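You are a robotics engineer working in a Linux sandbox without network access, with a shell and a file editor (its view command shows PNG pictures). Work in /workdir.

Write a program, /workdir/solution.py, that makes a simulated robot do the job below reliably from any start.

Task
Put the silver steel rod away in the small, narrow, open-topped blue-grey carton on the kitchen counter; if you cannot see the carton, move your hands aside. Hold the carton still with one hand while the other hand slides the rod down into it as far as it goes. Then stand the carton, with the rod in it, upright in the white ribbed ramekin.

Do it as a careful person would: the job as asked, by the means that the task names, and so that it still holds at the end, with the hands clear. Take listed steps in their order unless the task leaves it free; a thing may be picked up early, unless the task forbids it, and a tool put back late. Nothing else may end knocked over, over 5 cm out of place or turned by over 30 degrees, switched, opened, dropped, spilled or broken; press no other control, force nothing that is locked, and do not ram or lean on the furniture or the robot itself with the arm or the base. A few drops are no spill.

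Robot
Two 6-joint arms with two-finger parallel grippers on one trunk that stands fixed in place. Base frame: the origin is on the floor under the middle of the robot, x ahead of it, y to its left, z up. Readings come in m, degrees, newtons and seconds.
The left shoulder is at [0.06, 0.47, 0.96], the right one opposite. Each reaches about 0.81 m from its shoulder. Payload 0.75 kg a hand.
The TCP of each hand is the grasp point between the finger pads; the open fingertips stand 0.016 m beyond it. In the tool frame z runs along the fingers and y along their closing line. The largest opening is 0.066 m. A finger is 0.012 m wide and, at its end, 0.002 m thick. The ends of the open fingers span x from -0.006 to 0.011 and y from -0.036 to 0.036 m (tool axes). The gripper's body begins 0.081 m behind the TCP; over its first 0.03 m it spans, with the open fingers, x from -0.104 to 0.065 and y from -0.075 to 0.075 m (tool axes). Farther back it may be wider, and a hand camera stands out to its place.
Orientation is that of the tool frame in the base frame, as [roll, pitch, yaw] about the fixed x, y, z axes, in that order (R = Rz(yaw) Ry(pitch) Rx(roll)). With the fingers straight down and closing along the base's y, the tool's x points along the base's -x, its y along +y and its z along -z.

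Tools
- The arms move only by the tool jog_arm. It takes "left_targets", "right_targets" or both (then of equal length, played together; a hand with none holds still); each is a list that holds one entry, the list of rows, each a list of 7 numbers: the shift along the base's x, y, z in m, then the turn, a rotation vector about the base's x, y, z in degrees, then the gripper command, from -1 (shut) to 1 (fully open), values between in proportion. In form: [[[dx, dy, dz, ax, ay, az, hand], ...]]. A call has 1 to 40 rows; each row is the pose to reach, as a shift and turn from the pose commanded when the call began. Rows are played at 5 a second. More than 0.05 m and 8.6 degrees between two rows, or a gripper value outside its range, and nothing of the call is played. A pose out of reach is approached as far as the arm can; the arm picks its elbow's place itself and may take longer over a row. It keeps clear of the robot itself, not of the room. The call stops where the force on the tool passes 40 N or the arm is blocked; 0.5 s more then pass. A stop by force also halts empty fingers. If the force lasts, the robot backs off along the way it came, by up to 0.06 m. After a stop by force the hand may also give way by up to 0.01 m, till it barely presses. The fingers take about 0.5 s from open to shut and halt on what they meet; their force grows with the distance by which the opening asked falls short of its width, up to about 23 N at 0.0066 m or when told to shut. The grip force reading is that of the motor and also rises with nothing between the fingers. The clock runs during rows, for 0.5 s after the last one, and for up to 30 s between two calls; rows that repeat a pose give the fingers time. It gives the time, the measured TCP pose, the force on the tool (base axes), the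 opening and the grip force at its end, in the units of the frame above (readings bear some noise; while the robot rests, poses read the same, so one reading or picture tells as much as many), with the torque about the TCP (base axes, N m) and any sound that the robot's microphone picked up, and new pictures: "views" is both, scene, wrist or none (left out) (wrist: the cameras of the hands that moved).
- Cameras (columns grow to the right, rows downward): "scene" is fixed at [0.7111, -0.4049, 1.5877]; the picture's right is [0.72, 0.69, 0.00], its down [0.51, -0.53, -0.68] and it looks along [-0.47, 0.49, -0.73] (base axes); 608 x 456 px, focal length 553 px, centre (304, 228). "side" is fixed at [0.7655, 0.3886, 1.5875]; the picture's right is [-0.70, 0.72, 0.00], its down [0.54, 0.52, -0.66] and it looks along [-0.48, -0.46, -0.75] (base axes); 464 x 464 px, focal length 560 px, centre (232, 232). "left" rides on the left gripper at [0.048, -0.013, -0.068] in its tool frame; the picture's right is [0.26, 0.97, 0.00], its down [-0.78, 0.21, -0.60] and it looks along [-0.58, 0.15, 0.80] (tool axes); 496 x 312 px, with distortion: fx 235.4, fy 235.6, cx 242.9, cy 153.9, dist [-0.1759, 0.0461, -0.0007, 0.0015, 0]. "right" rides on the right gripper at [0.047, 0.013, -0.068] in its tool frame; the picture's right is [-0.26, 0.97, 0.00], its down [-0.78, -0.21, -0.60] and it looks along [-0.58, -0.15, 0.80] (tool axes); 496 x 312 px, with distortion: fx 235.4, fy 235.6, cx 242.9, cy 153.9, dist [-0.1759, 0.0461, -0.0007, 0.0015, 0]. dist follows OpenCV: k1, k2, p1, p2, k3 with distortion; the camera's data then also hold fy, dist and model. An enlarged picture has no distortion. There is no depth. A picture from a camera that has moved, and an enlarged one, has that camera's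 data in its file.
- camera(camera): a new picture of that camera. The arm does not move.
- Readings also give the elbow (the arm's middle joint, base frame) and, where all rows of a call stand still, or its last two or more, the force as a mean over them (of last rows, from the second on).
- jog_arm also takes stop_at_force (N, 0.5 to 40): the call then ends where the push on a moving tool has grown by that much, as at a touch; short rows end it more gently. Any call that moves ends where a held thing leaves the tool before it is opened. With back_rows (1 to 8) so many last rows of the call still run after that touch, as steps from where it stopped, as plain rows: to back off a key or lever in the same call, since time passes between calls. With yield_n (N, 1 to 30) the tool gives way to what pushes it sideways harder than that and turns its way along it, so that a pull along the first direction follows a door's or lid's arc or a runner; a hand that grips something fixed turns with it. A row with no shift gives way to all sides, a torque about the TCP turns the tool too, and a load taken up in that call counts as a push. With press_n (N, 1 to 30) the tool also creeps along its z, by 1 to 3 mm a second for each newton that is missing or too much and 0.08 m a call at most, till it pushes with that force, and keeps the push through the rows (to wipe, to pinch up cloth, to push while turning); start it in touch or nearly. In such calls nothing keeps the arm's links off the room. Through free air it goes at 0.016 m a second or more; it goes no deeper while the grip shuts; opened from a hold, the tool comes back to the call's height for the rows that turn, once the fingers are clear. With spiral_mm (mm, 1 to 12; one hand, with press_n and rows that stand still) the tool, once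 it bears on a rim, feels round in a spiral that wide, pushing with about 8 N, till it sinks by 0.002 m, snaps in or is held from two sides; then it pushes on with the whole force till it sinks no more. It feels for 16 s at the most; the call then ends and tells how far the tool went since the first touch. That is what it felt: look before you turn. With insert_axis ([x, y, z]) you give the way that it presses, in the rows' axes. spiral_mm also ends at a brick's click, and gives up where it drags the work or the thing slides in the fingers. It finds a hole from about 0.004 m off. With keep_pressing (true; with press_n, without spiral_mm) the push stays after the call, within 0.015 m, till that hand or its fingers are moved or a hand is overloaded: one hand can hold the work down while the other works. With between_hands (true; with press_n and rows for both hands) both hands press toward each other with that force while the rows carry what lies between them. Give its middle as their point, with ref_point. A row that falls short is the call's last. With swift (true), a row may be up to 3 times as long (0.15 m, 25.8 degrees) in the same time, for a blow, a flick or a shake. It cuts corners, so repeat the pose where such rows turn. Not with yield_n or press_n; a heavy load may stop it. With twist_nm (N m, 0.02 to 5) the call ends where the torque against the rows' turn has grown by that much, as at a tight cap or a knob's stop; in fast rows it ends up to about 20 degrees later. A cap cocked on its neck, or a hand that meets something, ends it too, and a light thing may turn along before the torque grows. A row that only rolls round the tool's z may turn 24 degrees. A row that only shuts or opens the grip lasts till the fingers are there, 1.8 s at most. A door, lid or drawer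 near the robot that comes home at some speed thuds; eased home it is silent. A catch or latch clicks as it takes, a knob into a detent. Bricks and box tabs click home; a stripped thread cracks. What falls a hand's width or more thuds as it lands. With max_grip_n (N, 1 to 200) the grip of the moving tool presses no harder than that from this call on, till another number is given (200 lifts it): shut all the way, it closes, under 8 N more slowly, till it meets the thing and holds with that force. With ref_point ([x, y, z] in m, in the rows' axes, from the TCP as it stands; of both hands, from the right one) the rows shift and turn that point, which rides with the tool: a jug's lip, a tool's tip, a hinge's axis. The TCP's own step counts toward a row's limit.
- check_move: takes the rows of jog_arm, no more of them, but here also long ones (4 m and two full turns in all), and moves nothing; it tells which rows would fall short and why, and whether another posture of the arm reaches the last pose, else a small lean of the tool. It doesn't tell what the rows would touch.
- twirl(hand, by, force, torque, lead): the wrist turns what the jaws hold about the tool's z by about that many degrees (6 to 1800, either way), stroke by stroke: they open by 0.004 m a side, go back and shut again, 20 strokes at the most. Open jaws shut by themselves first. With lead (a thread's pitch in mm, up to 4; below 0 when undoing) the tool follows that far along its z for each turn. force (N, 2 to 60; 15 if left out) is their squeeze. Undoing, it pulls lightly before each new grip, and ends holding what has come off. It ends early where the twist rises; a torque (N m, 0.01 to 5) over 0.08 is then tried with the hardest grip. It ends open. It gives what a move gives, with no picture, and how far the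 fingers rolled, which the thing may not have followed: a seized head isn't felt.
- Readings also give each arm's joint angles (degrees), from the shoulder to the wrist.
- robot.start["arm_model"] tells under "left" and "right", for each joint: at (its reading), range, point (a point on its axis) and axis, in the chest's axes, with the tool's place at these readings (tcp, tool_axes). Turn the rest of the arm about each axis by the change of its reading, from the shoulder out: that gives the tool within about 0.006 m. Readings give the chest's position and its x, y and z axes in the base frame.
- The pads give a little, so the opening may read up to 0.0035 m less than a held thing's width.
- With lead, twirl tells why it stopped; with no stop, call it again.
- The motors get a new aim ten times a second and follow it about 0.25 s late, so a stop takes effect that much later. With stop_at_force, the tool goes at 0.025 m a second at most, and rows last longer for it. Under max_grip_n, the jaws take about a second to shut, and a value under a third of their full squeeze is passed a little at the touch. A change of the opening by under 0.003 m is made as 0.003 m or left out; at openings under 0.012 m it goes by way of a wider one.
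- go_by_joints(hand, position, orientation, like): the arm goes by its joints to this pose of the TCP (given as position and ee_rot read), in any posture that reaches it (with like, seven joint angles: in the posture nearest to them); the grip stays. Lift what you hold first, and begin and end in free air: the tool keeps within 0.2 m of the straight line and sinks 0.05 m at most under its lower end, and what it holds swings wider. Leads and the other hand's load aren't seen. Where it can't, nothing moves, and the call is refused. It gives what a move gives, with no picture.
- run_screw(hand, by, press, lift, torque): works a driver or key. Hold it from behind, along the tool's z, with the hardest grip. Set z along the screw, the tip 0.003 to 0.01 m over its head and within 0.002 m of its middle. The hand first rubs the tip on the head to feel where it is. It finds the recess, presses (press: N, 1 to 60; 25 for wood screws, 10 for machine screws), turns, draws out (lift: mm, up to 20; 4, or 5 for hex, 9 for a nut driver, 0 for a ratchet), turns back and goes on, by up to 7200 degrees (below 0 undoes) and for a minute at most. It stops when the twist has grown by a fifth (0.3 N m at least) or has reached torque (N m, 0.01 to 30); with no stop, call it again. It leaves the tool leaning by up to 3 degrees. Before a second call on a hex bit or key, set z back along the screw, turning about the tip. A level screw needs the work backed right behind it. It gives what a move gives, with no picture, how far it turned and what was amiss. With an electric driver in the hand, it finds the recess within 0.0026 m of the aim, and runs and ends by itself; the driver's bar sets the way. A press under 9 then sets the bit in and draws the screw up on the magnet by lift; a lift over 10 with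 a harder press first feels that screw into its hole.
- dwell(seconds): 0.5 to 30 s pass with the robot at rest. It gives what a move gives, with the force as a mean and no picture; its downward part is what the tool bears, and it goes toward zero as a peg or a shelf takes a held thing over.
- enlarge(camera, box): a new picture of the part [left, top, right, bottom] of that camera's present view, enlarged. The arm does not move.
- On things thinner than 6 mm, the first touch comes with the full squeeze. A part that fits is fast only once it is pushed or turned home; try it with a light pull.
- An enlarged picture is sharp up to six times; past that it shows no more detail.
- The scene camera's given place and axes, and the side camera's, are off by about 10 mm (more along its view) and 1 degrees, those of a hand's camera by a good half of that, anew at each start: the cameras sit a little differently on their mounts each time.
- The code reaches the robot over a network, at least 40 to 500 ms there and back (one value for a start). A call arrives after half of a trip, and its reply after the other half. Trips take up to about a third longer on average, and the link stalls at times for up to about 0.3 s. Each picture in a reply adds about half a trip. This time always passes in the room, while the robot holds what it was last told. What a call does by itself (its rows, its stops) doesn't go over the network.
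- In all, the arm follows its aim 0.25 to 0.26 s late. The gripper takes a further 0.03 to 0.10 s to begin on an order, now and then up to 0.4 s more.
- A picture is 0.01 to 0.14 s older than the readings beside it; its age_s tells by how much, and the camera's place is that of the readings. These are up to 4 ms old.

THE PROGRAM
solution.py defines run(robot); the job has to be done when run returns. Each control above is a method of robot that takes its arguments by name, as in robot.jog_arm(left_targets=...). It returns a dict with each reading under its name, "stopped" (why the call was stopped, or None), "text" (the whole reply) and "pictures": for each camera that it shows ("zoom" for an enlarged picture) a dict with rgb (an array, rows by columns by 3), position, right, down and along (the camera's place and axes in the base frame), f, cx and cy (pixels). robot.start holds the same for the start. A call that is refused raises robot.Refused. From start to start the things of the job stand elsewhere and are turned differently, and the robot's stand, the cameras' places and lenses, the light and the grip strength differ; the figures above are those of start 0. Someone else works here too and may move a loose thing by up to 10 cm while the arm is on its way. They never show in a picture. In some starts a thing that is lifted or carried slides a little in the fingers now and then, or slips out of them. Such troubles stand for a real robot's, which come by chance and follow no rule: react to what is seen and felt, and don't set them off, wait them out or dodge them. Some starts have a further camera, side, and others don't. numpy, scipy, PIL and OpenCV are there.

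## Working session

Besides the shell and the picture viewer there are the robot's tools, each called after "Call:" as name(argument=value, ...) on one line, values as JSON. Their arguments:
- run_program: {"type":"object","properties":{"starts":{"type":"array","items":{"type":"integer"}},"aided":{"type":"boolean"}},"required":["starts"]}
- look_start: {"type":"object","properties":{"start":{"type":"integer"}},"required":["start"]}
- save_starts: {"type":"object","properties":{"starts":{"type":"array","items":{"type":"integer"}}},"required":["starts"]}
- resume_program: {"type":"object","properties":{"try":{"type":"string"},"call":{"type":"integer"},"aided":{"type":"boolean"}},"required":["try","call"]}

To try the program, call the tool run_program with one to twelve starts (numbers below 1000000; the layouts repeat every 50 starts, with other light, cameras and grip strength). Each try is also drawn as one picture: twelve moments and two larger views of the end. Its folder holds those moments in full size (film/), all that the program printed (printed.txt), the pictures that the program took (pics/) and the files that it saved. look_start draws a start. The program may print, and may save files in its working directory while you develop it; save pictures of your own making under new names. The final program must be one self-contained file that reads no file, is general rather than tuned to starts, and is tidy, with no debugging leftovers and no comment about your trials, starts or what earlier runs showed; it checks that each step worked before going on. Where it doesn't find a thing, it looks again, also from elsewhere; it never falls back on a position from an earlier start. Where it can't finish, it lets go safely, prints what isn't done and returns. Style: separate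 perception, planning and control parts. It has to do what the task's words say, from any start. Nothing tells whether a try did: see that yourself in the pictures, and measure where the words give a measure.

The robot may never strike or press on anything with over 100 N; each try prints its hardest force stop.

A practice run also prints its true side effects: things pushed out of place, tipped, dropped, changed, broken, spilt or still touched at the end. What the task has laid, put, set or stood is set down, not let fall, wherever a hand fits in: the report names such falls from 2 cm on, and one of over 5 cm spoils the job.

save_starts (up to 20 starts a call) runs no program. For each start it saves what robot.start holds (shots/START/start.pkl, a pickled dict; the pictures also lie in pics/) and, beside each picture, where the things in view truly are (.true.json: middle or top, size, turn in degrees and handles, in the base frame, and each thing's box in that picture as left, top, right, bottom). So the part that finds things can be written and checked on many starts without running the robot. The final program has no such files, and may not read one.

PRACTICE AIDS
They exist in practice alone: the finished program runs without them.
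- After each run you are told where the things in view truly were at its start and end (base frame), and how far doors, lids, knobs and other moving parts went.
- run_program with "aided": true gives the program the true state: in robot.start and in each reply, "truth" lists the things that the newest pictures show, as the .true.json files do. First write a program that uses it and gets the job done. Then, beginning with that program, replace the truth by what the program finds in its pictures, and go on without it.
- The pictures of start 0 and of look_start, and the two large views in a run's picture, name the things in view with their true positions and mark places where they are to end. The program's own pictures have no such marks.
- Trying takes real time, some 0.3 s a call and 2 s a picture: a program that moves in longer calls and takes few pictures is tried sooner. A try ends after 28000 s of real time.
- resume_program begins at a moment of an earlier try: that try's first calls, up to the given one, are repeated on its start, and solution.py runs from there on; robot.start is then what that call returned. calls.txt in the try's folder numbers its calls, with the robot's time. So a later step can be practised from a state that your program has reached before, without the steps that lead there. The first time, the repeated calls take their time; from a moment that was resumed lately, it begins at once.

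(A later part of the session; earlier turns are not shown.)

```bash
cd /workdir && cat src/p4_control.py src/p5_job.py
```

```text
# ======================================================================================
# Control: the arms and cameras
# ======================================================================================

class Mishap(Exception):
    """A step did not work out; the robot has to look again and replan."""


# Largest step from one row to the next, in metres at the TCP and radians at any joint, and the most steps in a call.
FAST, GENTLE, SLOW = (0.035, 0.12, 22), (0.016, 0.07, 8), (0.005, 0.03, 8)


class Arm:
    """Moves one arm to true, calibrated poses and makes up for the friction in its joints."""

    DEAD_BAND = np.radians([0.16, 1.15, 0.35, 0.17, 0.22, 0.10])
    REVERSAL = np.radians(0.08)

    def __init__(self, rig, hand):
        self.rig, self.hand = rig, hand
        self.grip = 1.0
        self.leaning = 0.0  # how far the command lies below the hand, to press it down

    @property
    def read_joints(self):
        return inverse(self.hand, read_pose(self.rig.reply, self.hand))

    @property
    def joints(self):
        return self.read_joints + self.rig.calibration.joint_errors(self.hand)

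    @property
    def pose(self):
        return forward(self.hand, self.joints)

    @property
    def width(self):
        return self.rig.reply[f"{self.hand}_gripper_width"]

    @property
    def body(self):
        return arm_body(self.hand, self.joints, self.width)

    def jog(self, rows, **options):
        rows = [[float(value) for value in [*row, self.grip]] for row in rows]
        return self.rig.call("jog_arm", **{f"{self.hand}_targets": [rows]}, **options)

    def follow(self, path, pace):
        """Pass through joint positions, in legs that each set out from where the arm has really got to."""
        corners = np.array([self.joints, *path])
        tools = np.array([forward(self.hand, joints)[:3, 3] for joints in corners])
        lengths = np.maximum(np.linalg.norm(np.diff(tools, axis=0), axis=1) / pace[0],
                             np.abs(np.diff(corners, axis=0)).max(1) / pace[1])
        marks = np.r_[0, np.cumsum(lengths + 1e-9)]
        ends = np.linspace(0, marks[-1], int(marks[-1] / pace[2]) + 2)
        for first, last in zip(ends, ends[1:]):
            share = np.linspace(0, 1, int(1.3 * (last - first)) + 3)[1:]
            share = (share + (1 - np.cos(np.pi * share)) / 2) / 2
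            self.play(np.column_stack([np.interp(first + share * (last - first), marks, joint) for joint in corners.T]))

    def play(self, steps):
        """Lead each joint by its dead band while it moves; at rest it would creep on, so end without."""
        aims, lead, last = [self.joints], np.zeros(6), self.joints
        for joints in [*steps, steps[-1], steps[-1]]:
            lead = np.clip(lead + (joints - last) / self.REVERSAL, -1, 1)
            aims.append(joints + self.DEAD_BAND * lead)
            last = joints
        errors = self.rig.calibration.joint_errors(self.hand)
        commands = [forward(self.hand, joints - errors) for joints in [*aims, last]]
        poses = []
        for before, command in zip(commands, commands[1:]):
            shift, rotation = difference(before, command)
            parts = int(max(np.linalg.norm(shift) / 0.048, np.linalg.norm(rotation) / 0.145)) + 1
            poses += [blend(before, command, (part + 1) / parts) for part in range(parts)]
        poses.insert(0, shifted(commands[0], -self.leaning * UP))
        self.leaning = 0.0
        for first in range(0, len(poses) - 1, 40):
            moves = [difference(poses[first], pose) for pose in poses[first + 1:first + 41]]
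            stopped = self.jog([[*shift, *np.degrees(rotation)] for shift, rotation in moves])["stopped"]
            if stopped:
                raise Mishap(f"the {self.hand} arm was stopped: {stopped}")

    def slide(self, pose, pace=GENTLE):
        """Move in a straight line."""
        self.follow(list(straight(self.hand, [self.pose, pose]))[1:], pace)

    def settle(self, pose, tolerance=0.0015, point=PAD, tries=4):
        """Correct the pose until a point of the tool frame is within the tolerance of its place."""
        for _ in range(tries):
            miss = np.linalg.norm(place(self.pose, point) - place(pose, point))
            if miss < tolerance and np.linalg.norm(difference(self.pose, pose)[1]) < 12 * tolerance:
                return
            self.slide(pose, SLOW)

    def feel_down(self, pose, beyond=0.014):
        """Go down to a pose in steps until something bears the hand. Returns how far above it that was."""
        pressed = 0.0
        while (above := self.pose[2, 3] - pose[2, 3]) > -beyond:
            step = 0.004 if pressed > 0.005 else np.clip(above - 0.006, 0.004, 0.016)
            aim = shifted(pose, (above - step) * UP)
            self.slide(aim, SLOW)
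            short = self.pose[2, 3] - aim[2, 3]
            pressed = pressed + short if short > 0.0016 else 0.0
            if pressed > 0.006 and step - short < 0.0016:
                self.jog([[0, 0, pressed, 0, 0, 0]])
                return above - step + short
        return above

    def lean(self, depth):
        """Bear down lightly until the next move."""
        self.leaning += depth
        self.jog([[0, 0, -depth, 0, 0, 0]])

    def open(self, width=MAX_OPENING):
        self.grip = 2 * min(width, MAX_OPENING) / MAX_OPENING - 1
        self.jog(np.zeros((2, 6)))

    def close(self, force):
        self.grip = -1.0
        self.jog(np.zeros((3, 6)), max_grip_n=force)


class Rig:
    """The robot: its latest readings, its arms and its calibrated cameras."""

    def __init__(self, robot):
        self.robot, self.reply = robot, robot.start
        self.calibration = Calibration()
        self.arms = {hand: Arm(self, hand) for hand in HANDS}

    def call(self, tool, **arguments):
        try:
            reply = getattr(self.robot, tool)(**arguments)
        except self.robot.Refused as refusal:
            raise Mishap(f"{tool} was refused: {refusal}") from refusal
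        if "left_position" in reply:
            self.reply = reply
        return reply

    def calibrated(self, picture, camera):
        arms = {hand: (arm.read_joints, arm.width) for hand, arm in self.arms.items()}
        return self.calibration.apply(View(picture, camera, arms))

    def view(self, camera):
        return self.calibrated(self.call("camera", camera=camera)["pictures"][camera], camera)

    def zoom(self, body, margin=0.02):
        """Enlarged scene views of a body: one, or none where the camera does not cover it."""
        wide = self.calibrated(self.robot.start["pictures"]["scene"], "scene")
        pixels = wide.project(body[:, :3])
        if not wide.inside(pixels).any():
            return []
        size = np.array(wide.rgb.shape[1::-1])
        border = (margin + body[:, 3].max()) * wide.scale(body[:, :3].mean(0))
        half = size * np.clip(((np.ptp(pixels, axis=0) / 2 + border) / size).max(), 1 / 12, 1 / 2)
        middle = np.clip((pixels.min(0) + pixels.max(0)) / 2, half, size - half)
        box = [int(round(value)) for value in (*(middle - half), *(middle + half))]
        return [self.calibrated(self.call("enlarge", camera="scene", box=box)["pictures"]["zoom"], "scene")]


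# ======================================================================================
# Control: looking, handling and the job
# ======================================================================================

GRIP_FORCE = {CARTON: 14, ROD: 200}
ATTEMPTS = 12


class Body:
    """Moves the arms through free air, among the things it knows and with what it holds."""

    def __init__(self, robot):
        self.rig = Rig(robot)
        self.arms = self.rig.arms
        self.held = {}  # the grasp of each hand that holds something
        self.known = World()

    @property
    def world(self):
        for hand, grasp in self.held.items():
            self.known = self.known.with_pose(grasp.thing, self.arms[hand].pose @ np.linalg.inv(grasp.offset))
        return self.known

    def holds(self, arm):
        return arm.hand in self.held and arm.width > self.held[arm.hand].width - 0.005

    def travel(self, arm, joints):
        world = self.world
        carried = world.group(self.held[arm.hand].thing) if arm.hand in self.held else ()
        obstacles = joined(world.body_without(*carried), *(other.body for other in self.arms.values() if other != arm))
        load = placed(np.linalg.inv(arm.pose), world.body(*carried))
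        path = route(world, arm.hand, arm.joints, joints, arm.width, obstacles, load)
        if path is None:
            raise Mishap(f"the {arm.hand} arm has no free way")
        arm.follow(path, GENTLE if carried else FAST)

    def park(self, arm):
        """Draw an empty hand back from whatever is near it and put it aside."""
        if np.abs(arm.joints - PARKED[arm.hand]).max() < 0.1:
            return
        if gap(arm.body, self.world.body_without()) < 0.025 or arm.pose[2, 3] < COUNTER_Z + 0.07:
            high, near, _ = way_in(arm.hand, arm.pose)
            arm.slide(near)
            arm.slide(high)
        self.travel(arm, PARKED[arm.hand])

    def tour(self):
        """A scene view and, unless something is held, views of the counter from both hands."""
        views = []
        for arm in () if self.held else self.arms.values():
            for joints in SURVEY * MIRROR[arm.hand]:
                self.travel(arm, joints)
                views.append(self.rig.view(arm.hand))
            self.travel(arm, SURVEY[0] * MIRROR[arm.hand])
            self.travel(arm, PARKED[arm.hand])
        return [self.rig.view("scene"), *views]


class Observer(Body):
    """Keeps what is known about the things up to date."""

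    surveyed = False
    rod_offered = False  # whether the rod has been over the carton's mouth since it was last taken

    def survey(self):
        """Calibrate cameras and arms against each other, map the counter and find the things."""
        views = self.tour()
        self.rig.calibration.learn(views[0], views[1:])
        if min(self.rig.calibration.matched(hand) for hand in HANDS) < 4:
            raise Mishap("too few pictures of the counter could be matched")
        self.known.front, feet = map_counter(views)
        self.find(RAMEKIN, CARTON, ROD)
        self.known.clutter, self.surveyed = clutter_at(feet, self.known), True

    def pictures_of(self, thing, pose, hands=(), earlier=()):
        """Close views of a place, in which the other things hide what lies behind them."""
        earlier = sharpest([view for view in earlier if view.name in HANDS], place(pose, thing.middle), 3)
        views = [*earlier, *self.rig.zoom(placed(pose, thing.body)), *(self.rig.view(hand) for hand in hands)]
        return [view.behind(self.world.body_without(thing)) for view in views]

    def rod_in_carton(self, hands=(), earlier=()):
        """The rod's pose if it is seen to stick out of the carton, or None."""
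        carton = self.world.poses[CARTON]
        guesses = leaning_rods(carton)
        views = self.pictures_of(ROD, guesses[len(guesses) // 2], hands, earlier)
        found = best_fit(ROD, views, guesses, IN_CARTON, carton[:3, :3], 0.004)
        return found.pose if found.merit > 0.55 * ROD.least_merit else None

    def search(self, thing, views):
        """A thing's pose, looked for where it is expected and then wherever the views show its like, or None."""
        def examine(pose, shift):
            guesses = [pose, reversed_rod(pose)] if thing is ROD else [pose]
            return best_fit(thing, self.pictures_of(thing, pose, earlier=views), guesses, on_counter(thing, shift))

        if thing is ROD and self.rod_offered and (pose := self.rod_in_carton(earlier=views)) is not None:
            return pose
        fits = [examine(at_rest(self.world, thing), 0.008)] if thing in self.world.poses else []
        if not fits or fits[0].merit < 1.2 * thing.least_merit:
            spread = on_counter(thing, 0.016, 0.4) if thing is CARTON else on_counter(thing, 0.005, 0.05)
            rough = [best_fit(thing, sharpest(views, place(guesses[0], thing.middle)), guesses, spread)
                     for guesses in thing.sightings(views, self.world.front)]
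            fits += [examine(found.pose, 0.004) for found in sorted(rough, key=lambda found: -found.merit)[:2]]
        fits = [found for found in fits if found.merit > thing.least_merit]
        return max(fits, key=lambda found: found.merit).pose if fits else None

    def find(self, *things):
        """Locate things with the scene camera and, where it fails, with the hand cameras."""
        views = [self.rig.view("scene")]
        for thing in things:
            pose = self.search(thing, views)
            if pose is None and len(views) == 1:
                views = self.tour()
                pose = self.search(thing, views)
            if pose is None:
                raise Mishap(f"the {thing.name} is not to be seen")
            self.world.poses[thing] = pose

    def shift_of(self, thing, arm):
        """Look at a resting thing from close by. Returns how far it is from its known place, as far as can be seen."""
        pose = self.world.poses[thing]
        views = self.pictures_of(thing, pose, [arm.hand])
        found = fit(thing, views, pose, on_counter(thing, 0.006, 0.08))
        if found.merit < thing.least_merit:
            return np.inf if found.seen > 0.3 and found.quality < thing.least_merit else 0.0
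        if thing is ROD:
            other_way = fit(ROD, views, reversed_rod(found.pose), on_counter(ROD, 0.003, 0.02))
            found = other_way if other_way.merit > found.merit + 0.03 else found
        self.known = self.world.with_pose(thing, found.pose)
        return displacement(thing, pose, found.pose)

    def slip_in(self, arm, *helpers):
        """Measure a held thing in the fingers. Returns by how much it has slid."""
        grasp = self.held[arm.hand]
        if not self.holds(arm):
            raise Mishap(f"the {grasp.thing.name} has slipped out of the fingers")
        pose = self.world.poses[grasp.thing]
        views = self.pictures_of(grasp.thing, pose, [arm.hand, *(helper.hand for helper in helpers)])
        for doubt in (IN_FINGERS, 3 * IN_FINGERS):
            found = fit(grasp.thing, views, pose, doubt, arm.pose[:3, :3], reluctance=0.015)
            if found.merit > grasp.thing.least_merit:
                grasp.offset = np.linalg.solve(found.pose, arm.pose)
                return displacement(grasp.thing, pose, found.pose)
        return 0.0


class Worker(Observer):
    """The skills, and the job that is made of them."""

    def take(self, grasp):
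        """Close the fingers on a thing, looking at it once more before each part of the approach."""
        arm, thing = self.arms[grasp.hand], grasp.thing

        def stages():
            return way_in(arm.hand, self.world.poses[thing] @ grasp.offset)

        arm.open(grasp.opening)
        self.travel(arm, inverse(arm.hand, stages()[0]))
        for stage in (1, 2):
            if self.shift_of(thing, arm) > 0.012:
                raise Mishap(f"the {thing.name} is not where it was seen before")
            arm.slide(blend(arm.pose, stages()[stage], 0.75))
            arm.slide(stages()[stage], SLOW)
        arm.settle(stages()[2])
        arm.close(GRIP_FORCE[thing])
        if not grasp.width - (0.0023 if thing is ROD else 0.0045) < arm.width < grasp.width + 0.002:
            raise Mishap(f"the fingers did not get the {thing.name} as planned")
        pose = pinched(arm.pose, self.world.poses[thing])
        views = self.pictures_of(thing, pose, [arm.hand])
        found = fit(thing, views, pose, on_counter(thing, 0.002, 0.02), reluctance=0.01)
        pose = found.pose if found.merit > thing.least_merit else pose
        self.held[arm.hand] = replace(grasp, offset=np.linalg.solve(pose, arm.pose), origin=pose)
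        self.rod_offered = self.rod_offered and thing is not ROD

    def let_go(self, arm):
        """Open the fingers a little, then wide, and withdraw the hand."""
        world = self.world
        if arm.hand in self.held and not self.holds(arm):
            thing = self.held[arm.hand].thing
            self.known = world.with_pose(thing, at_rest(world, thing))
        self.held.pop(arm.hand, None)
        if arm.grip == -1:
            width = arm.width
            arm.open(width + 0.008)
            arm.open(width + 0.028)
        self.park(arm)

    def carry(self, arm, goals, target=None):
        """Set a held thing down at the best of the goals, replanning if it slides or its target moves."""
        grasp = self.held[arm.hand]
        for _ in range(6):
            if target and self.shift_of(target, arm) == np.inf:
                self.find(target)
            plan = plan_delivery(self.world, grasp, goals(self.world))[1]
            if plan is None:
                raise Mishap(f"there is no way to carry the {grasp.thing.name}")
            goal, (*stages, _) = plan
            for stage in stages:
                arm.slide(stage)
                if self.slip_in(arm) > 0.005 or (target and self.shift_of(target, arm) > 0.006):
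                    break
            else:
                if abs(arm.feel_down(goal @ grasp.offset)) > 0.007:
                    raise Mishap(f"the {grasp.thing.name} did not touch down where it should")
                return self.let_go(arm)
        raise Mishap(f"the {grasp.thing.name} does not stay put in the fingers")

    def insert(self):
        """Turn the rod upright over the held carton and slide it down until it stands on the floor."""
        left, right = self.arms["left"], self.arms["right"]
        grasp = self.held["left"]

        def stages():
            heading = plan_insertion(self.world, right.body, grasp.offset)[1]
            if heading is None:
                raise Mishap("the rod cannot be brought over the carton")
            return way_down(self.world.poses[CARTON], heading, grasp.offset)

        left.slide(shifted(left.pose, 0.03 * UP))
        self.slip_in(left)
        self.rod_offered = True
        self.travel(left, inverse("left", stages()[0]))
        self.slip_in(right)
        self.slip_in(left, right)
        for aside in ([0, 0, 0], [0, 0, 0], 0.003 * Y, -0.003 * Y, 0.006 * X, -0.006 * X):
            for _ in range(3):
                _, over, home = (shifted(pose, self.world.poses[CARTON][:3, :3] @ aside) for pose in stages())
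                left.slide(over, SLOW)
                left.settle(over, point=place(np.linalg.inv(grasp.offset), ROD_LENGTH * UP))
                if self.slip_in(left, right) < 0.003:
                    break
            if left.feel_down(home) < 0.006:
                return
            left.slide(over, SLOW)
            self.slip_in(left, right)
        raise Mishap("the rod does not go into the carton")

    def pack(self, hold, pick):
        """Hold the carton, put the rod in, and take both to the ramekin."""
        left, right = self.arms["left"], self.arms["right"]
        self.take(hold)
        right.lean(0.005)
        self.take(pick)
        self.insert()
        self.let_go(left)
        pose = self.rod_in_carton(["right"])
        if pose is None:
            raise Mishap("the rod is not to be seen in the carton")
        self.world.poses[ROD] = pose
        if plan_delivery(self.world, self.held["right"], ramekin_goals(self.world))[0] < REGRASP:
            self.carry(right, ramekin_goals, RAMEKIN)

    def deliver(self, grasp):
        self.take(grasp)
        self.carry(self.arms[grasp.hand], ramekin_goals, RAMEKIN)

    def move(self, grasp, goals):
        self.take(grasp)
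        self.carry(self.arms[grasp.hand], lambda world: goals)

    def put_back(self, arm):
        """Set a held thing down where it was taken from."""
        grasp = self.held[arm.hand]
        down = grasp.origin @ grasp.offset
        if displacement(grasp.thing, grasp.origin, self.world.poses[grasp.thing]) > 0.01:
            arm.slide(shifted(arm.pose, max(0.0, COUNTER_Z + 0.1 - arm.pose[2, 3]) * UP))
            self.travel(arm, inverse(arm.hand, shifted(down, 0.03 * UP)))
            arm.feel_down(down)

    def put_down(self, arm):
        """Set a held thing down on whatever is under it."""
        body = self.world.body(self.held[arm.hand].thing)
        arm.feel_down(shifted(arm.pose, (COUNTER_Z - (body[:, 2] - body[:, 3]).min()) * UP))

    def withdraw(self):
        """Put down what the hands hold and move them aside."""
        for arm in self.arms.values():
            for way in (self.put_back, self.put_down):
                with suppress(Mishap):
                    if self.holds(arm):
                        way(arm)
                    break
            self.let_go(arm)

    def advance(self):
        """Look at the counter and take the next step. Returns False when the job is seen to be done."""
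        self.withdraw()
        if self.surveyed:
            self.find(RAMEKIN, CARTON, ROD)
        else:
            self.survey()
        if not self.world.undone():
            return False
        step = plan_next(self.world)
        if step is None:
            raise Mishap("the things lie where the hands cannot work with them")
        skill, arguments = step
        getattr(self, skill)(*arguments)
        return True


def run(robot):
    worker = Worker(robot)
    for _ in range(ATTEMPTS):
        try:
            if not worker.advance():
                return print("The rod is in the carton, and the carton stands in the ramekin.")
        except Mishap as mishap:
            print(f"Trouble: {mishap}.")
    with suppress(Mishap):
        worker.withdraw()
    print("Not done:", ", ".join(worker.world.undone()) or "the result could not be confirmed")
```

```bash
cd /workdir && cat src/p2a_calib.py dev/devlog.py dev/lg.sh; ls dev runs
```

```text
# ======================================================================================
# Perception: pictures and self-calibration
# ======================================================================================

class View:
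    """A picture and its camera, whose frame has x to the right, y down and z along the view."""

    def __init__(self, picture, name, arms):
        self.name = name
        self.arms = arms  # each arm's joint readings and opening at that moment
        self.rgb = picture["rgb"]
        self.focal = np.array([picture["f"], picture.get("fy", picture["f"])])
        self.centre = np.array([picture["cx"], picture["cy"]]) - 0.5
        self.distortion = np.array(picture.get("dist", np.zeros(5)), float)
        axes = np.column_stack([picture["right"], picture["down"], picture["along"]])
        self.told = frame(picture["position"], Rotation.from_matrix(axes).as_matrix())
        self.pose = self.told
        self.hidden_by = joined()  # body of whatever may stand in the way
        self.tint = 0.0  # blueness of the counter as this camera renders it
        self._features = {}

    def hide(self, body):
        self.hidden_by = body
        self.__dict__.pop("_range", None)

    def behind(self, body):
        """The same view with something more standing in the way."""
        view = copy(self)
        view.hide(joined(self.hidden_by, body + [0, 0, 0, 0.0015]))
        return view

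    def local(self, points):
        return (points - self.pose[:3, 3]) @ self.pose[:3, :3]

    def project(self, points):
        local = self.local(points)
        depth = np.maximum(local[..., 2], 1e-3)
        x, y = local[..., 0] / depth, local[..., 1] / depth
        if self.distortion.any():
            k1, k2, p1, p2, _ = self.distortion
            r2 = np.minimum(x * x + y * y, 4)
            radial = 1 + k1 * r2 + k2 * r2 * r2
            x, y = (x * radial + 2 * p1 * x * y + p2 * (r2 + 2 * x * x),
                    y * radial + 2 * p2 * x * y + p1 * (r2 + 2 * y * y))
        return np.stack([x, y], -1) * self.focal + self.centre

    def rays(self, pixels):
        """Unit directions, in the camera's frame, through the pixels."""
        matrix = np.array([[self.focal[0], 0, self.centre[0]], [0, self.focal[1], self.centre[1]], [0, 0, 1]])
        flat = cv2.undistortPoints(np.asarray(pixels, float).reshape(-1, 1, 2), matrix, self.distortion)[:, 0]
        return unit(np.column_stack([flat, np.ones(len(flat))]))

    def inside(self, pixels, margin=1):
        size = np.array(self.rgb.shape[1::-1])
        return ((pixels >= margin) & (pixels <= size - 1 - margin)).all(-1)

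    @cached_property
    def _range(self):
        """For every fourth pixel, how far the view is free."""
        rows, cols = self.rgb.shape[:2]
        pixels = np.stack(np.meshgrid(np.arange(0, cols + 3, 4), np.arange(0, rows + 3, 4)), -1)
        centres = self.local(self.hidden_by[:, :3])
        along = self.rays(pixels) @ centres.T
        hit = ((centres ** 2).sum(1) - along ** 2 < self.hidden_by[:, 3] ** 2) & (along > 0)
        return np.where(hit, along, 9).min(1, initial=9).reshape(pixels.shape[:2])

    def sees(self, points):
        pixels, local = self.project(points), self.local(points)
        inside = self.inside(pixels, 2) & (local[..., 2] > 0.01)
        cells = np.rint(np.where(inside[..., None], pixels, 0) / 4).astype(int)
        return inside & (np.linalg.norm(local, axis=-1) < self._range[cells[..., 1], cells[..., 0]])

    def scale(self, point):
        """Pixels per metre at a point."""
        return self.focal[0] / np.linalg.norm(self.local(point))

    def features(self, softness):
        """The picture's features, blurred by about so many pixels."""
        level = max(0, round(2 * np.log2(softness / 0.7)))
        if 0 not in self._features:
            self._features[0] = features_of(self.rgb, self.tint)
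        if level not in self._features:
            self._features[level] = blur(self._features[0], 0.7 * 2 ** (level / 2))
        return self._features[level]


def on_plane(camera, rays, height=COUNTER_Z):
    """Where rays of a camera meet a level plane."""
    directions = rays @ camera[:3, :3].T
    return camera[:3, 3] + directions * ((height - camera[2, 3]) / directions[:, 2])[:, None]


def sample(image, pixels):
    """Interpolated values of an image at an array of pixel positions."""
    flat = pixels.reshape(-1, pixels.shape[-2], 2).astype(np.float32)
    values = [cv2.remap(image, part, None, cv2.INTER_LINEAR, borderMode=cv2.BORDER_REPLICATE)
              for part in np.array_split(flat, len(flat) // 30000 + 1)]
    return np.concatenate(values).reshape(pixels.shape[:-1] + image.shape[2:])


def blur(image, sigma):
    return cv2.GaussianBlur(image, (0, 0), sigma)


def brightness(rgb):
    return np.log(cv2.cvtColor(rgb, cv2.COLOR_RGB2GRAY).astype(np.float32) + 10)


def blueness(rgb):
    smooth = blur(rgb.astype(np.float32), 0.8) + 10
    return np.log(smooth[..., 2] / smooth[..., 0])


def features_of(rgb, tint):
    """Per pixel: the direction of lines, as cosine and sine of twice its angle, blueness and busyness."""
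    grey = 16 * np.sqrt(blur(rgb.astype(np.float32), 0.8).mean(2) + 4)
    across, down = cv2.Scharr(grey, -1, 1, 0) / 32, cv2.Scharr(grey, -1, 0, 1) / 32
    energy = across ** 2 + down ** 2
    norm = energy + 0.5 * blur(energy, 3) + 1.5
    blue = np.clip((blueness(rgb) - tint) / 0.3, -0.3, 1)
    return np.dstack([(down ** 2 - across ** 2) / norm, -2 * across * down / norm, blue, energy / norm])


MAP_STEP = 0.001
MAP_POINTS = np.stack(np.meshgrid(np.arange(0.2, 0.95, MAP_STEP), np.arange(-0.65, 0.6, MAP_STEP),
                                  [COUNTER_Z], indexing="ij"), -1)[:, :, 0].astype(np.float32)


def grain_map(view):
    """The counter's grain as seen from straight above, and where the view shows any."""
    pixels = cv2.resize(np.float32(view.project(MAP_POINTS[2::5, 2::5])), None, fx=5, fy=5)
    top = sample(brightness(view.rgb), pixels)
    seen = view.inside(pixels) & (top > np.log(50))
    grain = blur(top, 1.2) - blur(top, 4)
    return seen * grain / (np.sqrt(blur(grain * grain, 6)) + 0.01), seen


def match_grain(view, reference, search, half=14):
    """Pairs of counter points: where the view puts a patch of grain and where the reference has it."""
    grain, seen = grain_map(view)
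    usable = cv2.erode(seen.astype(np.uint8), np.ones((2 * half + 1,) * 2, np.uint8)) & reference[1]
    wide = half + search
    cells = np.argwhere(usable[wide:-wide:20, wide:-wide:20]) * 20 + wide
    distance = np.linalg.norm(MAP_POINTS[tuple(cells.T)] - view.pose[:3, 3], axis=1)
    pairs = []
    for i, j in cells[np.argsort(distance)[:250]]:
        fit = cv2.matchTemplate(reference[0][i - wide:i + wide + 1, j - wide:j + wide + 1],
                                grain[i - half:i + half + 1, j - half:j + half + 1], cv2.TM_CCOEFF_NORMED)
        _, best, _, (col, row) = cv2.minMaxLoc(fit)
        if best > 0.4 and 0 < row < 2 * search and 0 < col < 2 * search:
            fine = [0.5 * (a - b) / (a - 2 * best + b - 1e-9)
                    for a, b in (fit[[row - 1, row + 1], col], fit[row, [col - 1, col + 1]])]
            shift = MAP_STEP * np.array([row + fine[0] - search, col + fine[1] - search, 0])
            pairs.append([MAP_POINTS[i, j], MAP_POINTS[i, j] + shift])
    return np.array(pairs).reshape(-1, 2, 3)


def register(view, reference):
    """Rays of the view and the points of the reference that they show, or None."""
    for search, tolerance in ((55, 2.5), (8, 1.2), (4, 1.0)):
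        pairs = match_grain(view, reference, search)
        if len(pairs) < 8:
            return None
        _, agree = cv2.findHomography(*(pairs[:, k, :2] / MAP_STEP for k in (0, 1)), cv2.RANSAC,
                                      tolerance, maxIters=5000)
        pairs = pairs[agree[:, 0] > 0]
        if len(pairs) < 8:
            return None
        rays, points = unit(view.local(pairs[:, 0])), pairs[:, 1]

        def misfit(step):
            miss = on_plane(view.pose @ twist(step), rays) - points
            return np.r_[miss[:, :2].ravel() / MAP_STEP, 20 * step[:3], 5 * step[3:]]

        view.pose = view.pose @ twist(least_squares(misfit, np.zeros(6), loss="soft_l1").x)
    if len(pairs) < 30:
        return None
    some = np.linspace(0, len(rays) - 1, min(len(rays), 50)).astype(int)
    return rays[some], points[some]


class Calibration:
    """The errors of the scene camera's pose and of each arm's joint zeros and camera mount."""

    SCENE_SPREAD = [0.010] * 3 + [0.012] * 3
    ARM_SPREAD = [0.015, 0.01, 0.01, 0.05, 0.05, 0.05] + [0.006] * 6
    SPREAD = np.array(SCENE_SPREAD + 2 * ARM_SPREAD)
    FIRST = {"left": 6, "right": 18}
    RAY_NOISE = 0.004

    def __init__(self):
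        self.errors = np.zeros(len(self.SPREAD))
        self.matches = []
        self.tints = {}

    def joint_errors(self, hand):
        return self.errors[self.FIRST[hand]:][:6]

    def camera_pose(self, view):
        if view.name not in HANDS:
            return view.told @ twist(self.errors[:6])
        joints = view.arms[view.name][0]
        mount = np.linalg.solve(forward(view.name, joints), view.told)
        mount = mount @ twist(self.errors[self.FIRST[view.name] + 6:][:6])
        return forward(view.name, joints + self.joint_errors(view.name)) @ mount

    def apply(self, view):
        """Give a view its true pose, its tint and the arms that stand in its way."""
        view.pose, view.tint = self.camera_pose(view), self.tints.get(view.name, 0.0)
        bodies = {hand: arm_body(hand, joints + self.joint_errors(hand), opening)
                  for hand, (joints, opening) in view.arms.items()}
        view.hide(joined(*(body[:FINGER_BALLS] if hand == view.name else body for hand, body in bodies.items())))
        return view

    def learn(self, scene, views):
        """Match hand views to a scene view and fit all errors to every match so far."""
        reference = grain_map(scene)
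        for view in views:
            match = register(view, reference)
            if match is not None:
                self.matches.append((view, match[0], unit(scene.local(match[1]))))

        def misfit(errors):
            self.errors = errors
            scene_pose, misses = self.camera_pose(scene), [errors / self.SPREAD]
            for view, rays, scene_rays in self.matches:
                seen = place(np.linalg.inv(self.camera_pose(view)), on_plane(scene_pose, scene_rays))
                misses.append((unit(seen) - rays).ravel() / self.RAY_NOISE)
            return np.concatenate(misses)

        self.errors = least_squares(misfit, self.errors, x_scale=self.SPREAD).x
        counter, blues = MAP_POINTS[200:500:10, 350:950:10], {}
        for view in map(self.apply, [scene, *views]):
            blues.setdefault(view.name, []).extend(sample(blueness(view.rgb), view.project(counter))[view.sees(counter)])
        self.tints = {name: float(np.median(values)) for name, values in blues.items() if values}
        for view in [scene, *views]:
            self.apply(view)

    def matched(self, hand):
        return sum(view.name == hand for view, _, _ in self.matches)




# ---- development logging (not part of the final program) ----
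import pickle as _pk, time as _tm, traceback as _tb, builtins as _bi, sys as _sys
_LOG = {'views': [], 'fits': [], 'worlds': []}
_RIG = []; _W = []
def dbg(*a):
    with open('dbg.txt', 'a') as f:
        _bi.print('%6.1f' % (_RIG[0].reply['time_s'] if _RIG else 0), *a, file=f)
def print(*a):
    dbg('PRINT', *a); _bi.print('%.0f s:' % _RIG[0].reply['time_s'], *a)
np.set_printoptions(suppress=True, precision=4, linewidth=200)
_init = Rig.__init__
def _i(self, robot): _init(self, robot); _RIG.append(self)
Rig.__init__ = _i
_call = Rig.call
_N = [0]; _TRUTH = {}
_NAMES = {'eyelet setter': 'rod', 'open eyelet setter carton': 'carton', 'ramekin': 'ramekin'}
def _c(self, tool, **a):
    r = _call(self, tool, **a); _N[0] += 1
    self.last = r
    if tool in ('camera', 'enlarge'):
        for t in r.get('truth') or []:
            if t['name'] in _NAMES and 'centre' in t: _TRUTH[_NAMES[t['name']]] = t
    if r.get('stopped'): dbg('STOPPED', r['text'][:400].replace('\n', ' | '))
    for l in r.get('text', '').split('\n'):
        if 'sound' in l.lower() or 'heard' in l.lower(): dbg('SOUND', l)
    return r
Rig.call = _c
_cal = Rig.calibrated
def _cb(self, picture, camera):
    v = _cal(self, picture, camera)
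    if picture is not self.robot.start['pictures']['scene']:
        v.call = _N[0]; v.index = len(_LOG['views']); v.truth = self.last.get('truth')
        _LOG['views'].append({k: x for k, x in v.__dict__.items() if not k.startswith('_')} | {'rgb': cv2.imencode('.png', v.rgb)[1]})
    return v
_apply = Calibration.apply
def _ap(self, v):
    _apply(self, v)
    if hasattr(v, 'index'): _LOG['views'][v.index].update(pose=v.pose, tint=v.tint, hidden_by=v.hidden_by)
    return v
Calibration.apply = _ap
def _rss():
    import resource; return 'rss %d' % (resource.getrusage(resource.RUSAGE_SELF).ru_maxrss // 1024)
Rig.calibrated = _cb
_follow = Arm.follow
def _f(self, path, pace):
    try: _follow(self, path, pace)
    finally:
        s, r = difference(forward(self.hand, path[-1]), self.pose)
        dbg('  #%d' % _N[0], self.hand, 'at', self.pose[:3, 3], 'miss', (s * 1000).round(1), np.degrees(r).round(1), 'F', self.rig.reply[self.hand + '_ft_force'], 'w', self.width, 'q', np.degrees(self.joints).round())
Arm.follow = _f
_fit = fit
def best_fit(thing, views, guesses, spread, axes=np.eye(3), *a):
    r, g = max(((_fit(thing, views, g, spread, axes, *a), g) for g in guesses), key=lambda x: x[0].merit)
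    return _logfit(r, thing, views, g, spread, axes)
def fit(thing, views, pose, spread, axes=np.eye(3), *a, **k):
    return _logfit(_fit(thing, views, pose, spread, axes, *a, **k), thing, views, pose, spread, axes)
def _logfit(r, thing, views, pose, spread, axes):
    m0, m1 = place(pose, thing.middle), place(r.pose, thing.middle)
    who = [f.name for f in _tb.extract_stack() if f.name in ('shift_of', 'slip_in', 'examine', 'search', 'rod_in_carton', 'take')][-1:]
    t = _TRUTH.get(thing.name)
    dbg('    fit', *who, thing.name, [v.index for v in views], 'q %.2f seen %.2f m %.2f' % (r.quality, r.seen, r.merit), 'mid', m1, 'z', r.pose[:3, 2].round(3), 'yaw %.0f' % heading_of(r.pose[:3, 0]),
        'd', (1000 * (m1 - m0) @ axes).round(1), np.degrees(difference(pose, r.pose)[1] @ axes).round(1), *(['TRUE', (1000 * (m1 - t['centre'])).round(), t.get('yaw'), t.get('tilt')] if t else []))
    _LOG['fits'].append(dict(who=who, thing=thing.name, views=[v.index for v in views], hidden=[v.hidden_by for v in views], guess=pose, pose=r.pose, spread=spread, axes=axes, quality=r.quality, seen=r.seen, call=_N[0], truth=t))
    return r
def _trace(cls, name):
    f = getattr(cls, name)
    def g(self, *a, **k):
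        d = lambda x: ('%s %s p%.0f w%.0f c%.1f' % (x.hand, x.thing.name, np.degrees(np.arcsin(np.clip(-x.offset[2, 2], -1, 1))), x.width * 1000, x.cost) if isinstance(x, Grasp) else getattr(x, 'hand', None) or getattr(x, 'name', ''))
        dbg('>', name, '#%d' % _N[0], getattr(self, 'hand', ''), *map(d, a))
        r = f(self, *a, **k)
        if name in ('feel_down', 'close'): dbg('<', name, r, self.width)
        return r
    setattr(cls, name, g)
for _n in ('take', 'let_go', 'carry', 'insert', 'pack', 'deliver', 'move', 'put_back', 'put_down', 'withdraw', 'tour', 'find'): _trace(Worker, _n)
for _n in ('feel_down', 'close'): _trace(Arm, _n)
_plan_next = plan_next
def plan_next(world):
    _LOG['worlds'].append((world.front, world.clutter, {t.name: p for t, p in world.poses.items()}))
    dbg(_rss(), 'front', world.front, 'clutter', np.unique(world.clutter[:, :2], axis=0).round(2).tolist())
    return _plan_next(world)
_run = run
def run(robot):
    t = _tm.process_time()
    try: _run(robot)
    finally:
        _LOG['errors'] = _RIG[0].calibration.errors if _RIG else None
        _LOG['truth'] = robot.start.get('truth')
        _pk.dump(_LOG, open('log.pkl', 'wb')); dbg('cpu', _tm.process_time() - t, 'calls', _N[0], 'pictures', len(_LOG['views']), _rss())
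#!/bin/bash
# usage: lg.sh run from_time to_time [grep -v pattern]
awk -v a=$2 -v b=$3 '$1>=a && $1<=b' /workdir/runs/$1/dbg.txt | grep -v "fit search" | grep -Ev "${4:-ZZZZ}" | sed -E 's/  +/ /g; s/\[ /[/g; s/ \]/]/g; s/ F \[[^]]*\]//; s/ q \[[^]]*\]//' | cut -c1-${W:-185}
dev:
devlog.py
e0.pkl
e4.pkl
e7.pkl
kin.py
lg.sh
lib.py
m0.pkl
m4.pkl
m7.pkl
matches.pkl
reg.py
showdbg.py
t1.py
t10.py
t11.py
t12.py
t13.py
t14.py
t15.py
t16.py
t17.py
t18.py
t19.py
t2.py
t20.py
t21.py
t22.py
t23.py
t24.py
t25.py
t26.py
t27.py
t28.py
t29.py
t3.py
t30.py
t31.py
t32.py
t33.py
t34.py
t35.py
t36.py
t37.py
t38.py
t39.py
t4.py
t40.py
t5.py
t6.py
t7.py
t8.py
t9.py
task_a.py
task_b.py
task_c.py
v.py
vs.py

runs:
003_start0
004_start0
004_start4
004_start7
005_start0
005_start7
006_start24
006_start36
007_start0
007_start1
007_start2
007_start3
007_start5
007_start8
008_start0
009_start0
009_start3
010_start10
010_start11
010_start12
010_start13
010_start14
010_start15
010_start16
010_start17
010_start4
010_start6
010_start7
010_start9
011_start15
012_start2
012_start24
013_start0
013_start1
013_start3
013_start4
013_start5
013_start6
014_start10
014_start11
014_start12
014_start5
014_start6
014_start7
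014_start8
014_start9
015_start10
015_start12
015_start13
015_start14
015_start15
015_start16
015_start17
015_start18
```

```bash
cd /workdir && cat dev/lib.py dev/t38.py dev/t35.py dev/v.py | head -150; cp -r src /tmp/src_ctx4
```

```text
import pickle,numpy as np,glob,cv2,sys,os,time
np.set_printoptions(suppress=True,precision=3,linewidth=200)
def load_src(*names):
    g={'__name__':'sol'}
    import types
    m=types.ModuleType('sol'); sys.modules['sol']=m
    exec(compile(''.join(open('/workdir/src/'+n).read() for n in names),'sol','exec'),m.__dict__)
    return m
sys.path.insert(0,'/workdir')
from sheet import sheet
def load_run(S,r):
    L=pickle.load(open(r+'/log.pkl','rb')); V=[]
    for d in L['views']:
        v=S.View.__new__(S.View); v.__dict__.update(d); v._features={}; V.append(v)
    if 'tint' not in L['views'][0]:
        P=S.MAP_POINTS[100:500:10,350:950:10]
        for v in V:
            e={h:L['errors'][{'left':6,'right':18}[h]:][:6] for h in S.HANDS}
            B=[]
            for h in S.HANDS:
                q=S.inverse(h,v.tools[h])+(e[h] if len(V) and any(v is w for w in V[:13]) else 0)
                b=S.arm_body(h,q,v.widths[h]); B.append(b[:S.FINGER_BALLS] if h==v.name else b)
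            v.hidden_by=np.vstack(B)
        for n in ('scene','left','right'):
            c=[S.sample(S.blueness(v.rgb),v.project(P))[v.sees(P)] for v in V[:13] if v.name==n]
            for v in V:
                if v.name==n and c: v.tint=float(np.median(np.concatenate(c)))
    L['V']=V
    T={}
    for t in (L['truth'] or [])+sum([v.truth or [] for v in V[:13]],[]): T.setdefault(t['name'],t)
    L['T']=T
    return L
SURVEYS=sorted(glob.glob('/workdir/runs/007_*')+glob.glob('/workdir/runs/010_*')+glob.glob('/workdir/runs/006_*'),key=lambda r:int(r.split('start')[-1]))
def show(ims,cols,labels=None,h=None,name='a'):
    ims=[cv2.cvtColor(i,cv2.COLOR_GRAY2RGB) if i.ndim==2 else i for i in ims]
    if h: ims=[cv2.resize(i,None,fx=h/i.shape[0],fy=h/i.shape[0],interpolation=cv2.INTER_AREA) for i in ims]
    cv2.imwrite(f'/workdir/view/{name}.png',sheet(ims,cols,labels=labels)[:,:,::-1])
def u8(a,lo,hi): return np.clip((a-lo)/(hi-lo)*255,0,255).astype(np.uint8)

def draw(S,v,thing,pose,im=None,col=(0,255,0),k=1):
    if im is None: im=cv2.resize((255*(v.rgb/255)**0.7).astype(np.uint8),None,fx=k,fy=k)
    o=thing.outline(np.linalg.solve(pose,v.pose)[:3,3],pose[2,:3]); o=o[o[:,6]>=0.8]
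    P=S.place(pose,o[:,:3]); px=(v.project(P)+.5)*k-.5
    for p,s in zip(px,v.sees(P)):
        if abs(p).max()<1e4: cv2.circle(im,tuple(np.rint(p).astype(int)),1,col if s else (255,0,0),-1)
    return im
def true_poses(S,T):
    c=T['open eyelet setter carton']; r=T['eyelet setter']; m=T['ramekin']
    return {S.CARTON:S.standing([*c['centre'][:2],0.89],c['yaw']),
      S.ROD:S.frame([r['centre'][0]+.06,r['centre'][1],0.8955],S.turn(1,-np.pi/2)), S.RAMEKIN:S.standing([*m['centre'][:2],0.89],0)}

SRC=('p1_geometry.py','p2a_calib.py','p2b_things.py','p3_planning.py','p4_control.py','p5_job.py')
class Run:
    def __init__(s,S,r):
        s.S=S; s.name=os.path.basename(r); s.L=pickle.load(open((r if '/' in r else '/workdir/runs/'+r)+'/log.pkl','rb')); s.fits=s.L['fits']
        s.things={t.name:t for t in (S.CARTON,S.ROD,S.RAMEKIN)}
    def view(s,i,hidden=None):
        S=s.S; v=S.View.__new__(S.View); v.__dict__.update(s.L['views'][i]); v.rgb=cv2.imdecode(v.rgb,1); v._features={}
        if hidden is not None: v.hidden_by=hidden
        return v
    def views(s,f): return [s.view(i,h) for i,h in zip(f['views'],f['hidden'])]
def runs(S,pat): return (Run(S,r) for r in sorted(glob.glob('/workdir/runs/'+pat)) if os.path.exists(r+'/log.pkl'))
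import sys; sys.path.insert(0,'dev')
from lib import *
S=load_src(*SRC)
R=Run(S,'015_start15'); f=[f for f in R.fits if 55 in f['views']][0]; V=R.views(f)
q,w=V[1].arms['left']; tool=S.forward('left',q+R.L['errors'][6:12])
for g in S.swung(tool,f['guess']):
    r=S.fit(S.ROD,V,g,S.IN_FINGERS,tool[:3,:3],.015); print('%.2f'%r.merit,S.tilt_of(r.pose).round(),(1000*(S.place(r.pose,S.ROD.middle)-f['truth']['centre'])).round())
for pat in ('013_*','014_*','015_*'):
  for R in runs(S,pat):
    for f in R.fits:
        m=f['quality']*f['seen']/(f['seen']+.3)
        if f['who'][0] in('take','slip_in','check_hold') and m<(.26 if f['thing']=='carton' else .31) and (pat>'014' or f['thing']=='carton'): print(R.name,f['who'],f['thing'],f['views'],'%.2f %.2f'%(f['quality'],f['seen']))
import sys; sys.path.insert(0,'dev')
from lib import *
S=load_src(*SRC)
rows=[]
for pat in sys.argv[1:]:
 for R in runs(S,pat):
    carton=None
    for f in R.fits:
        if f['thing']=='carton' and f['quality']>.35 and f['who'][0]!='search' and (f['who'][0]!='examine' or f['call']!=last[0] and 0 or f['quality']>.4): carton=f['pose']; ct=f['truth']
        last=(f['call'],)
        if f['who'][0]=='rod_in_carton':
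            V=R.views(f); t=f['truth']
            d=np.linalg.norm(np.array(t['centre'])-ct['centre'])
            r=S.best_fit(S.ROD_HEAD,V,S.leaning_rods(carton),S.IN_CARTON,carton[:3,:3],.004)
            old=f['quality']*f['seen']/(f['seen']+.3)
            e=S.place(r.pose,S.ROD.middle)-S.place(carton,S.CARTON.middle)-t['centre']+np.array(ct['centre'])
            print('IN ' if d<.05 else 'out',R.name[4:],''.join(v.name[0] for v in V),'tilt %.0f old %.2f new %.2f seen %.2f e %.0f'%(S.tilt_of(carton),old,r.merit,r.seen,1000*np.linalg.norm(e)),flush=True)
import sys; sys.path.insert(0,'dev')
from lib import *
S=load_src(*SRC)
ims=[];labs=[]
for spec in sys.argv[2:]:
    run,idx=spec.split(':'); R=Run(S,run)
    for i in map(int,idx.split(',')):
        v=R.view(i); im=(255*(v.rgb/255)**0.7).astype(np.uint8)
        F=[f for f in R.fits if i in f['views']]
        if F:
            f=F[-1]; v.hidden_by=f['hidden'][f['views'].index(i)]; im=draw(S,v,R.things.get(f['thing'],S.ROD),f['pose'])
        ims.append(im); labs.append(f'{run[4:]} {i}')
show(ims,int(sys.argv[1]),labs,h=312)
```

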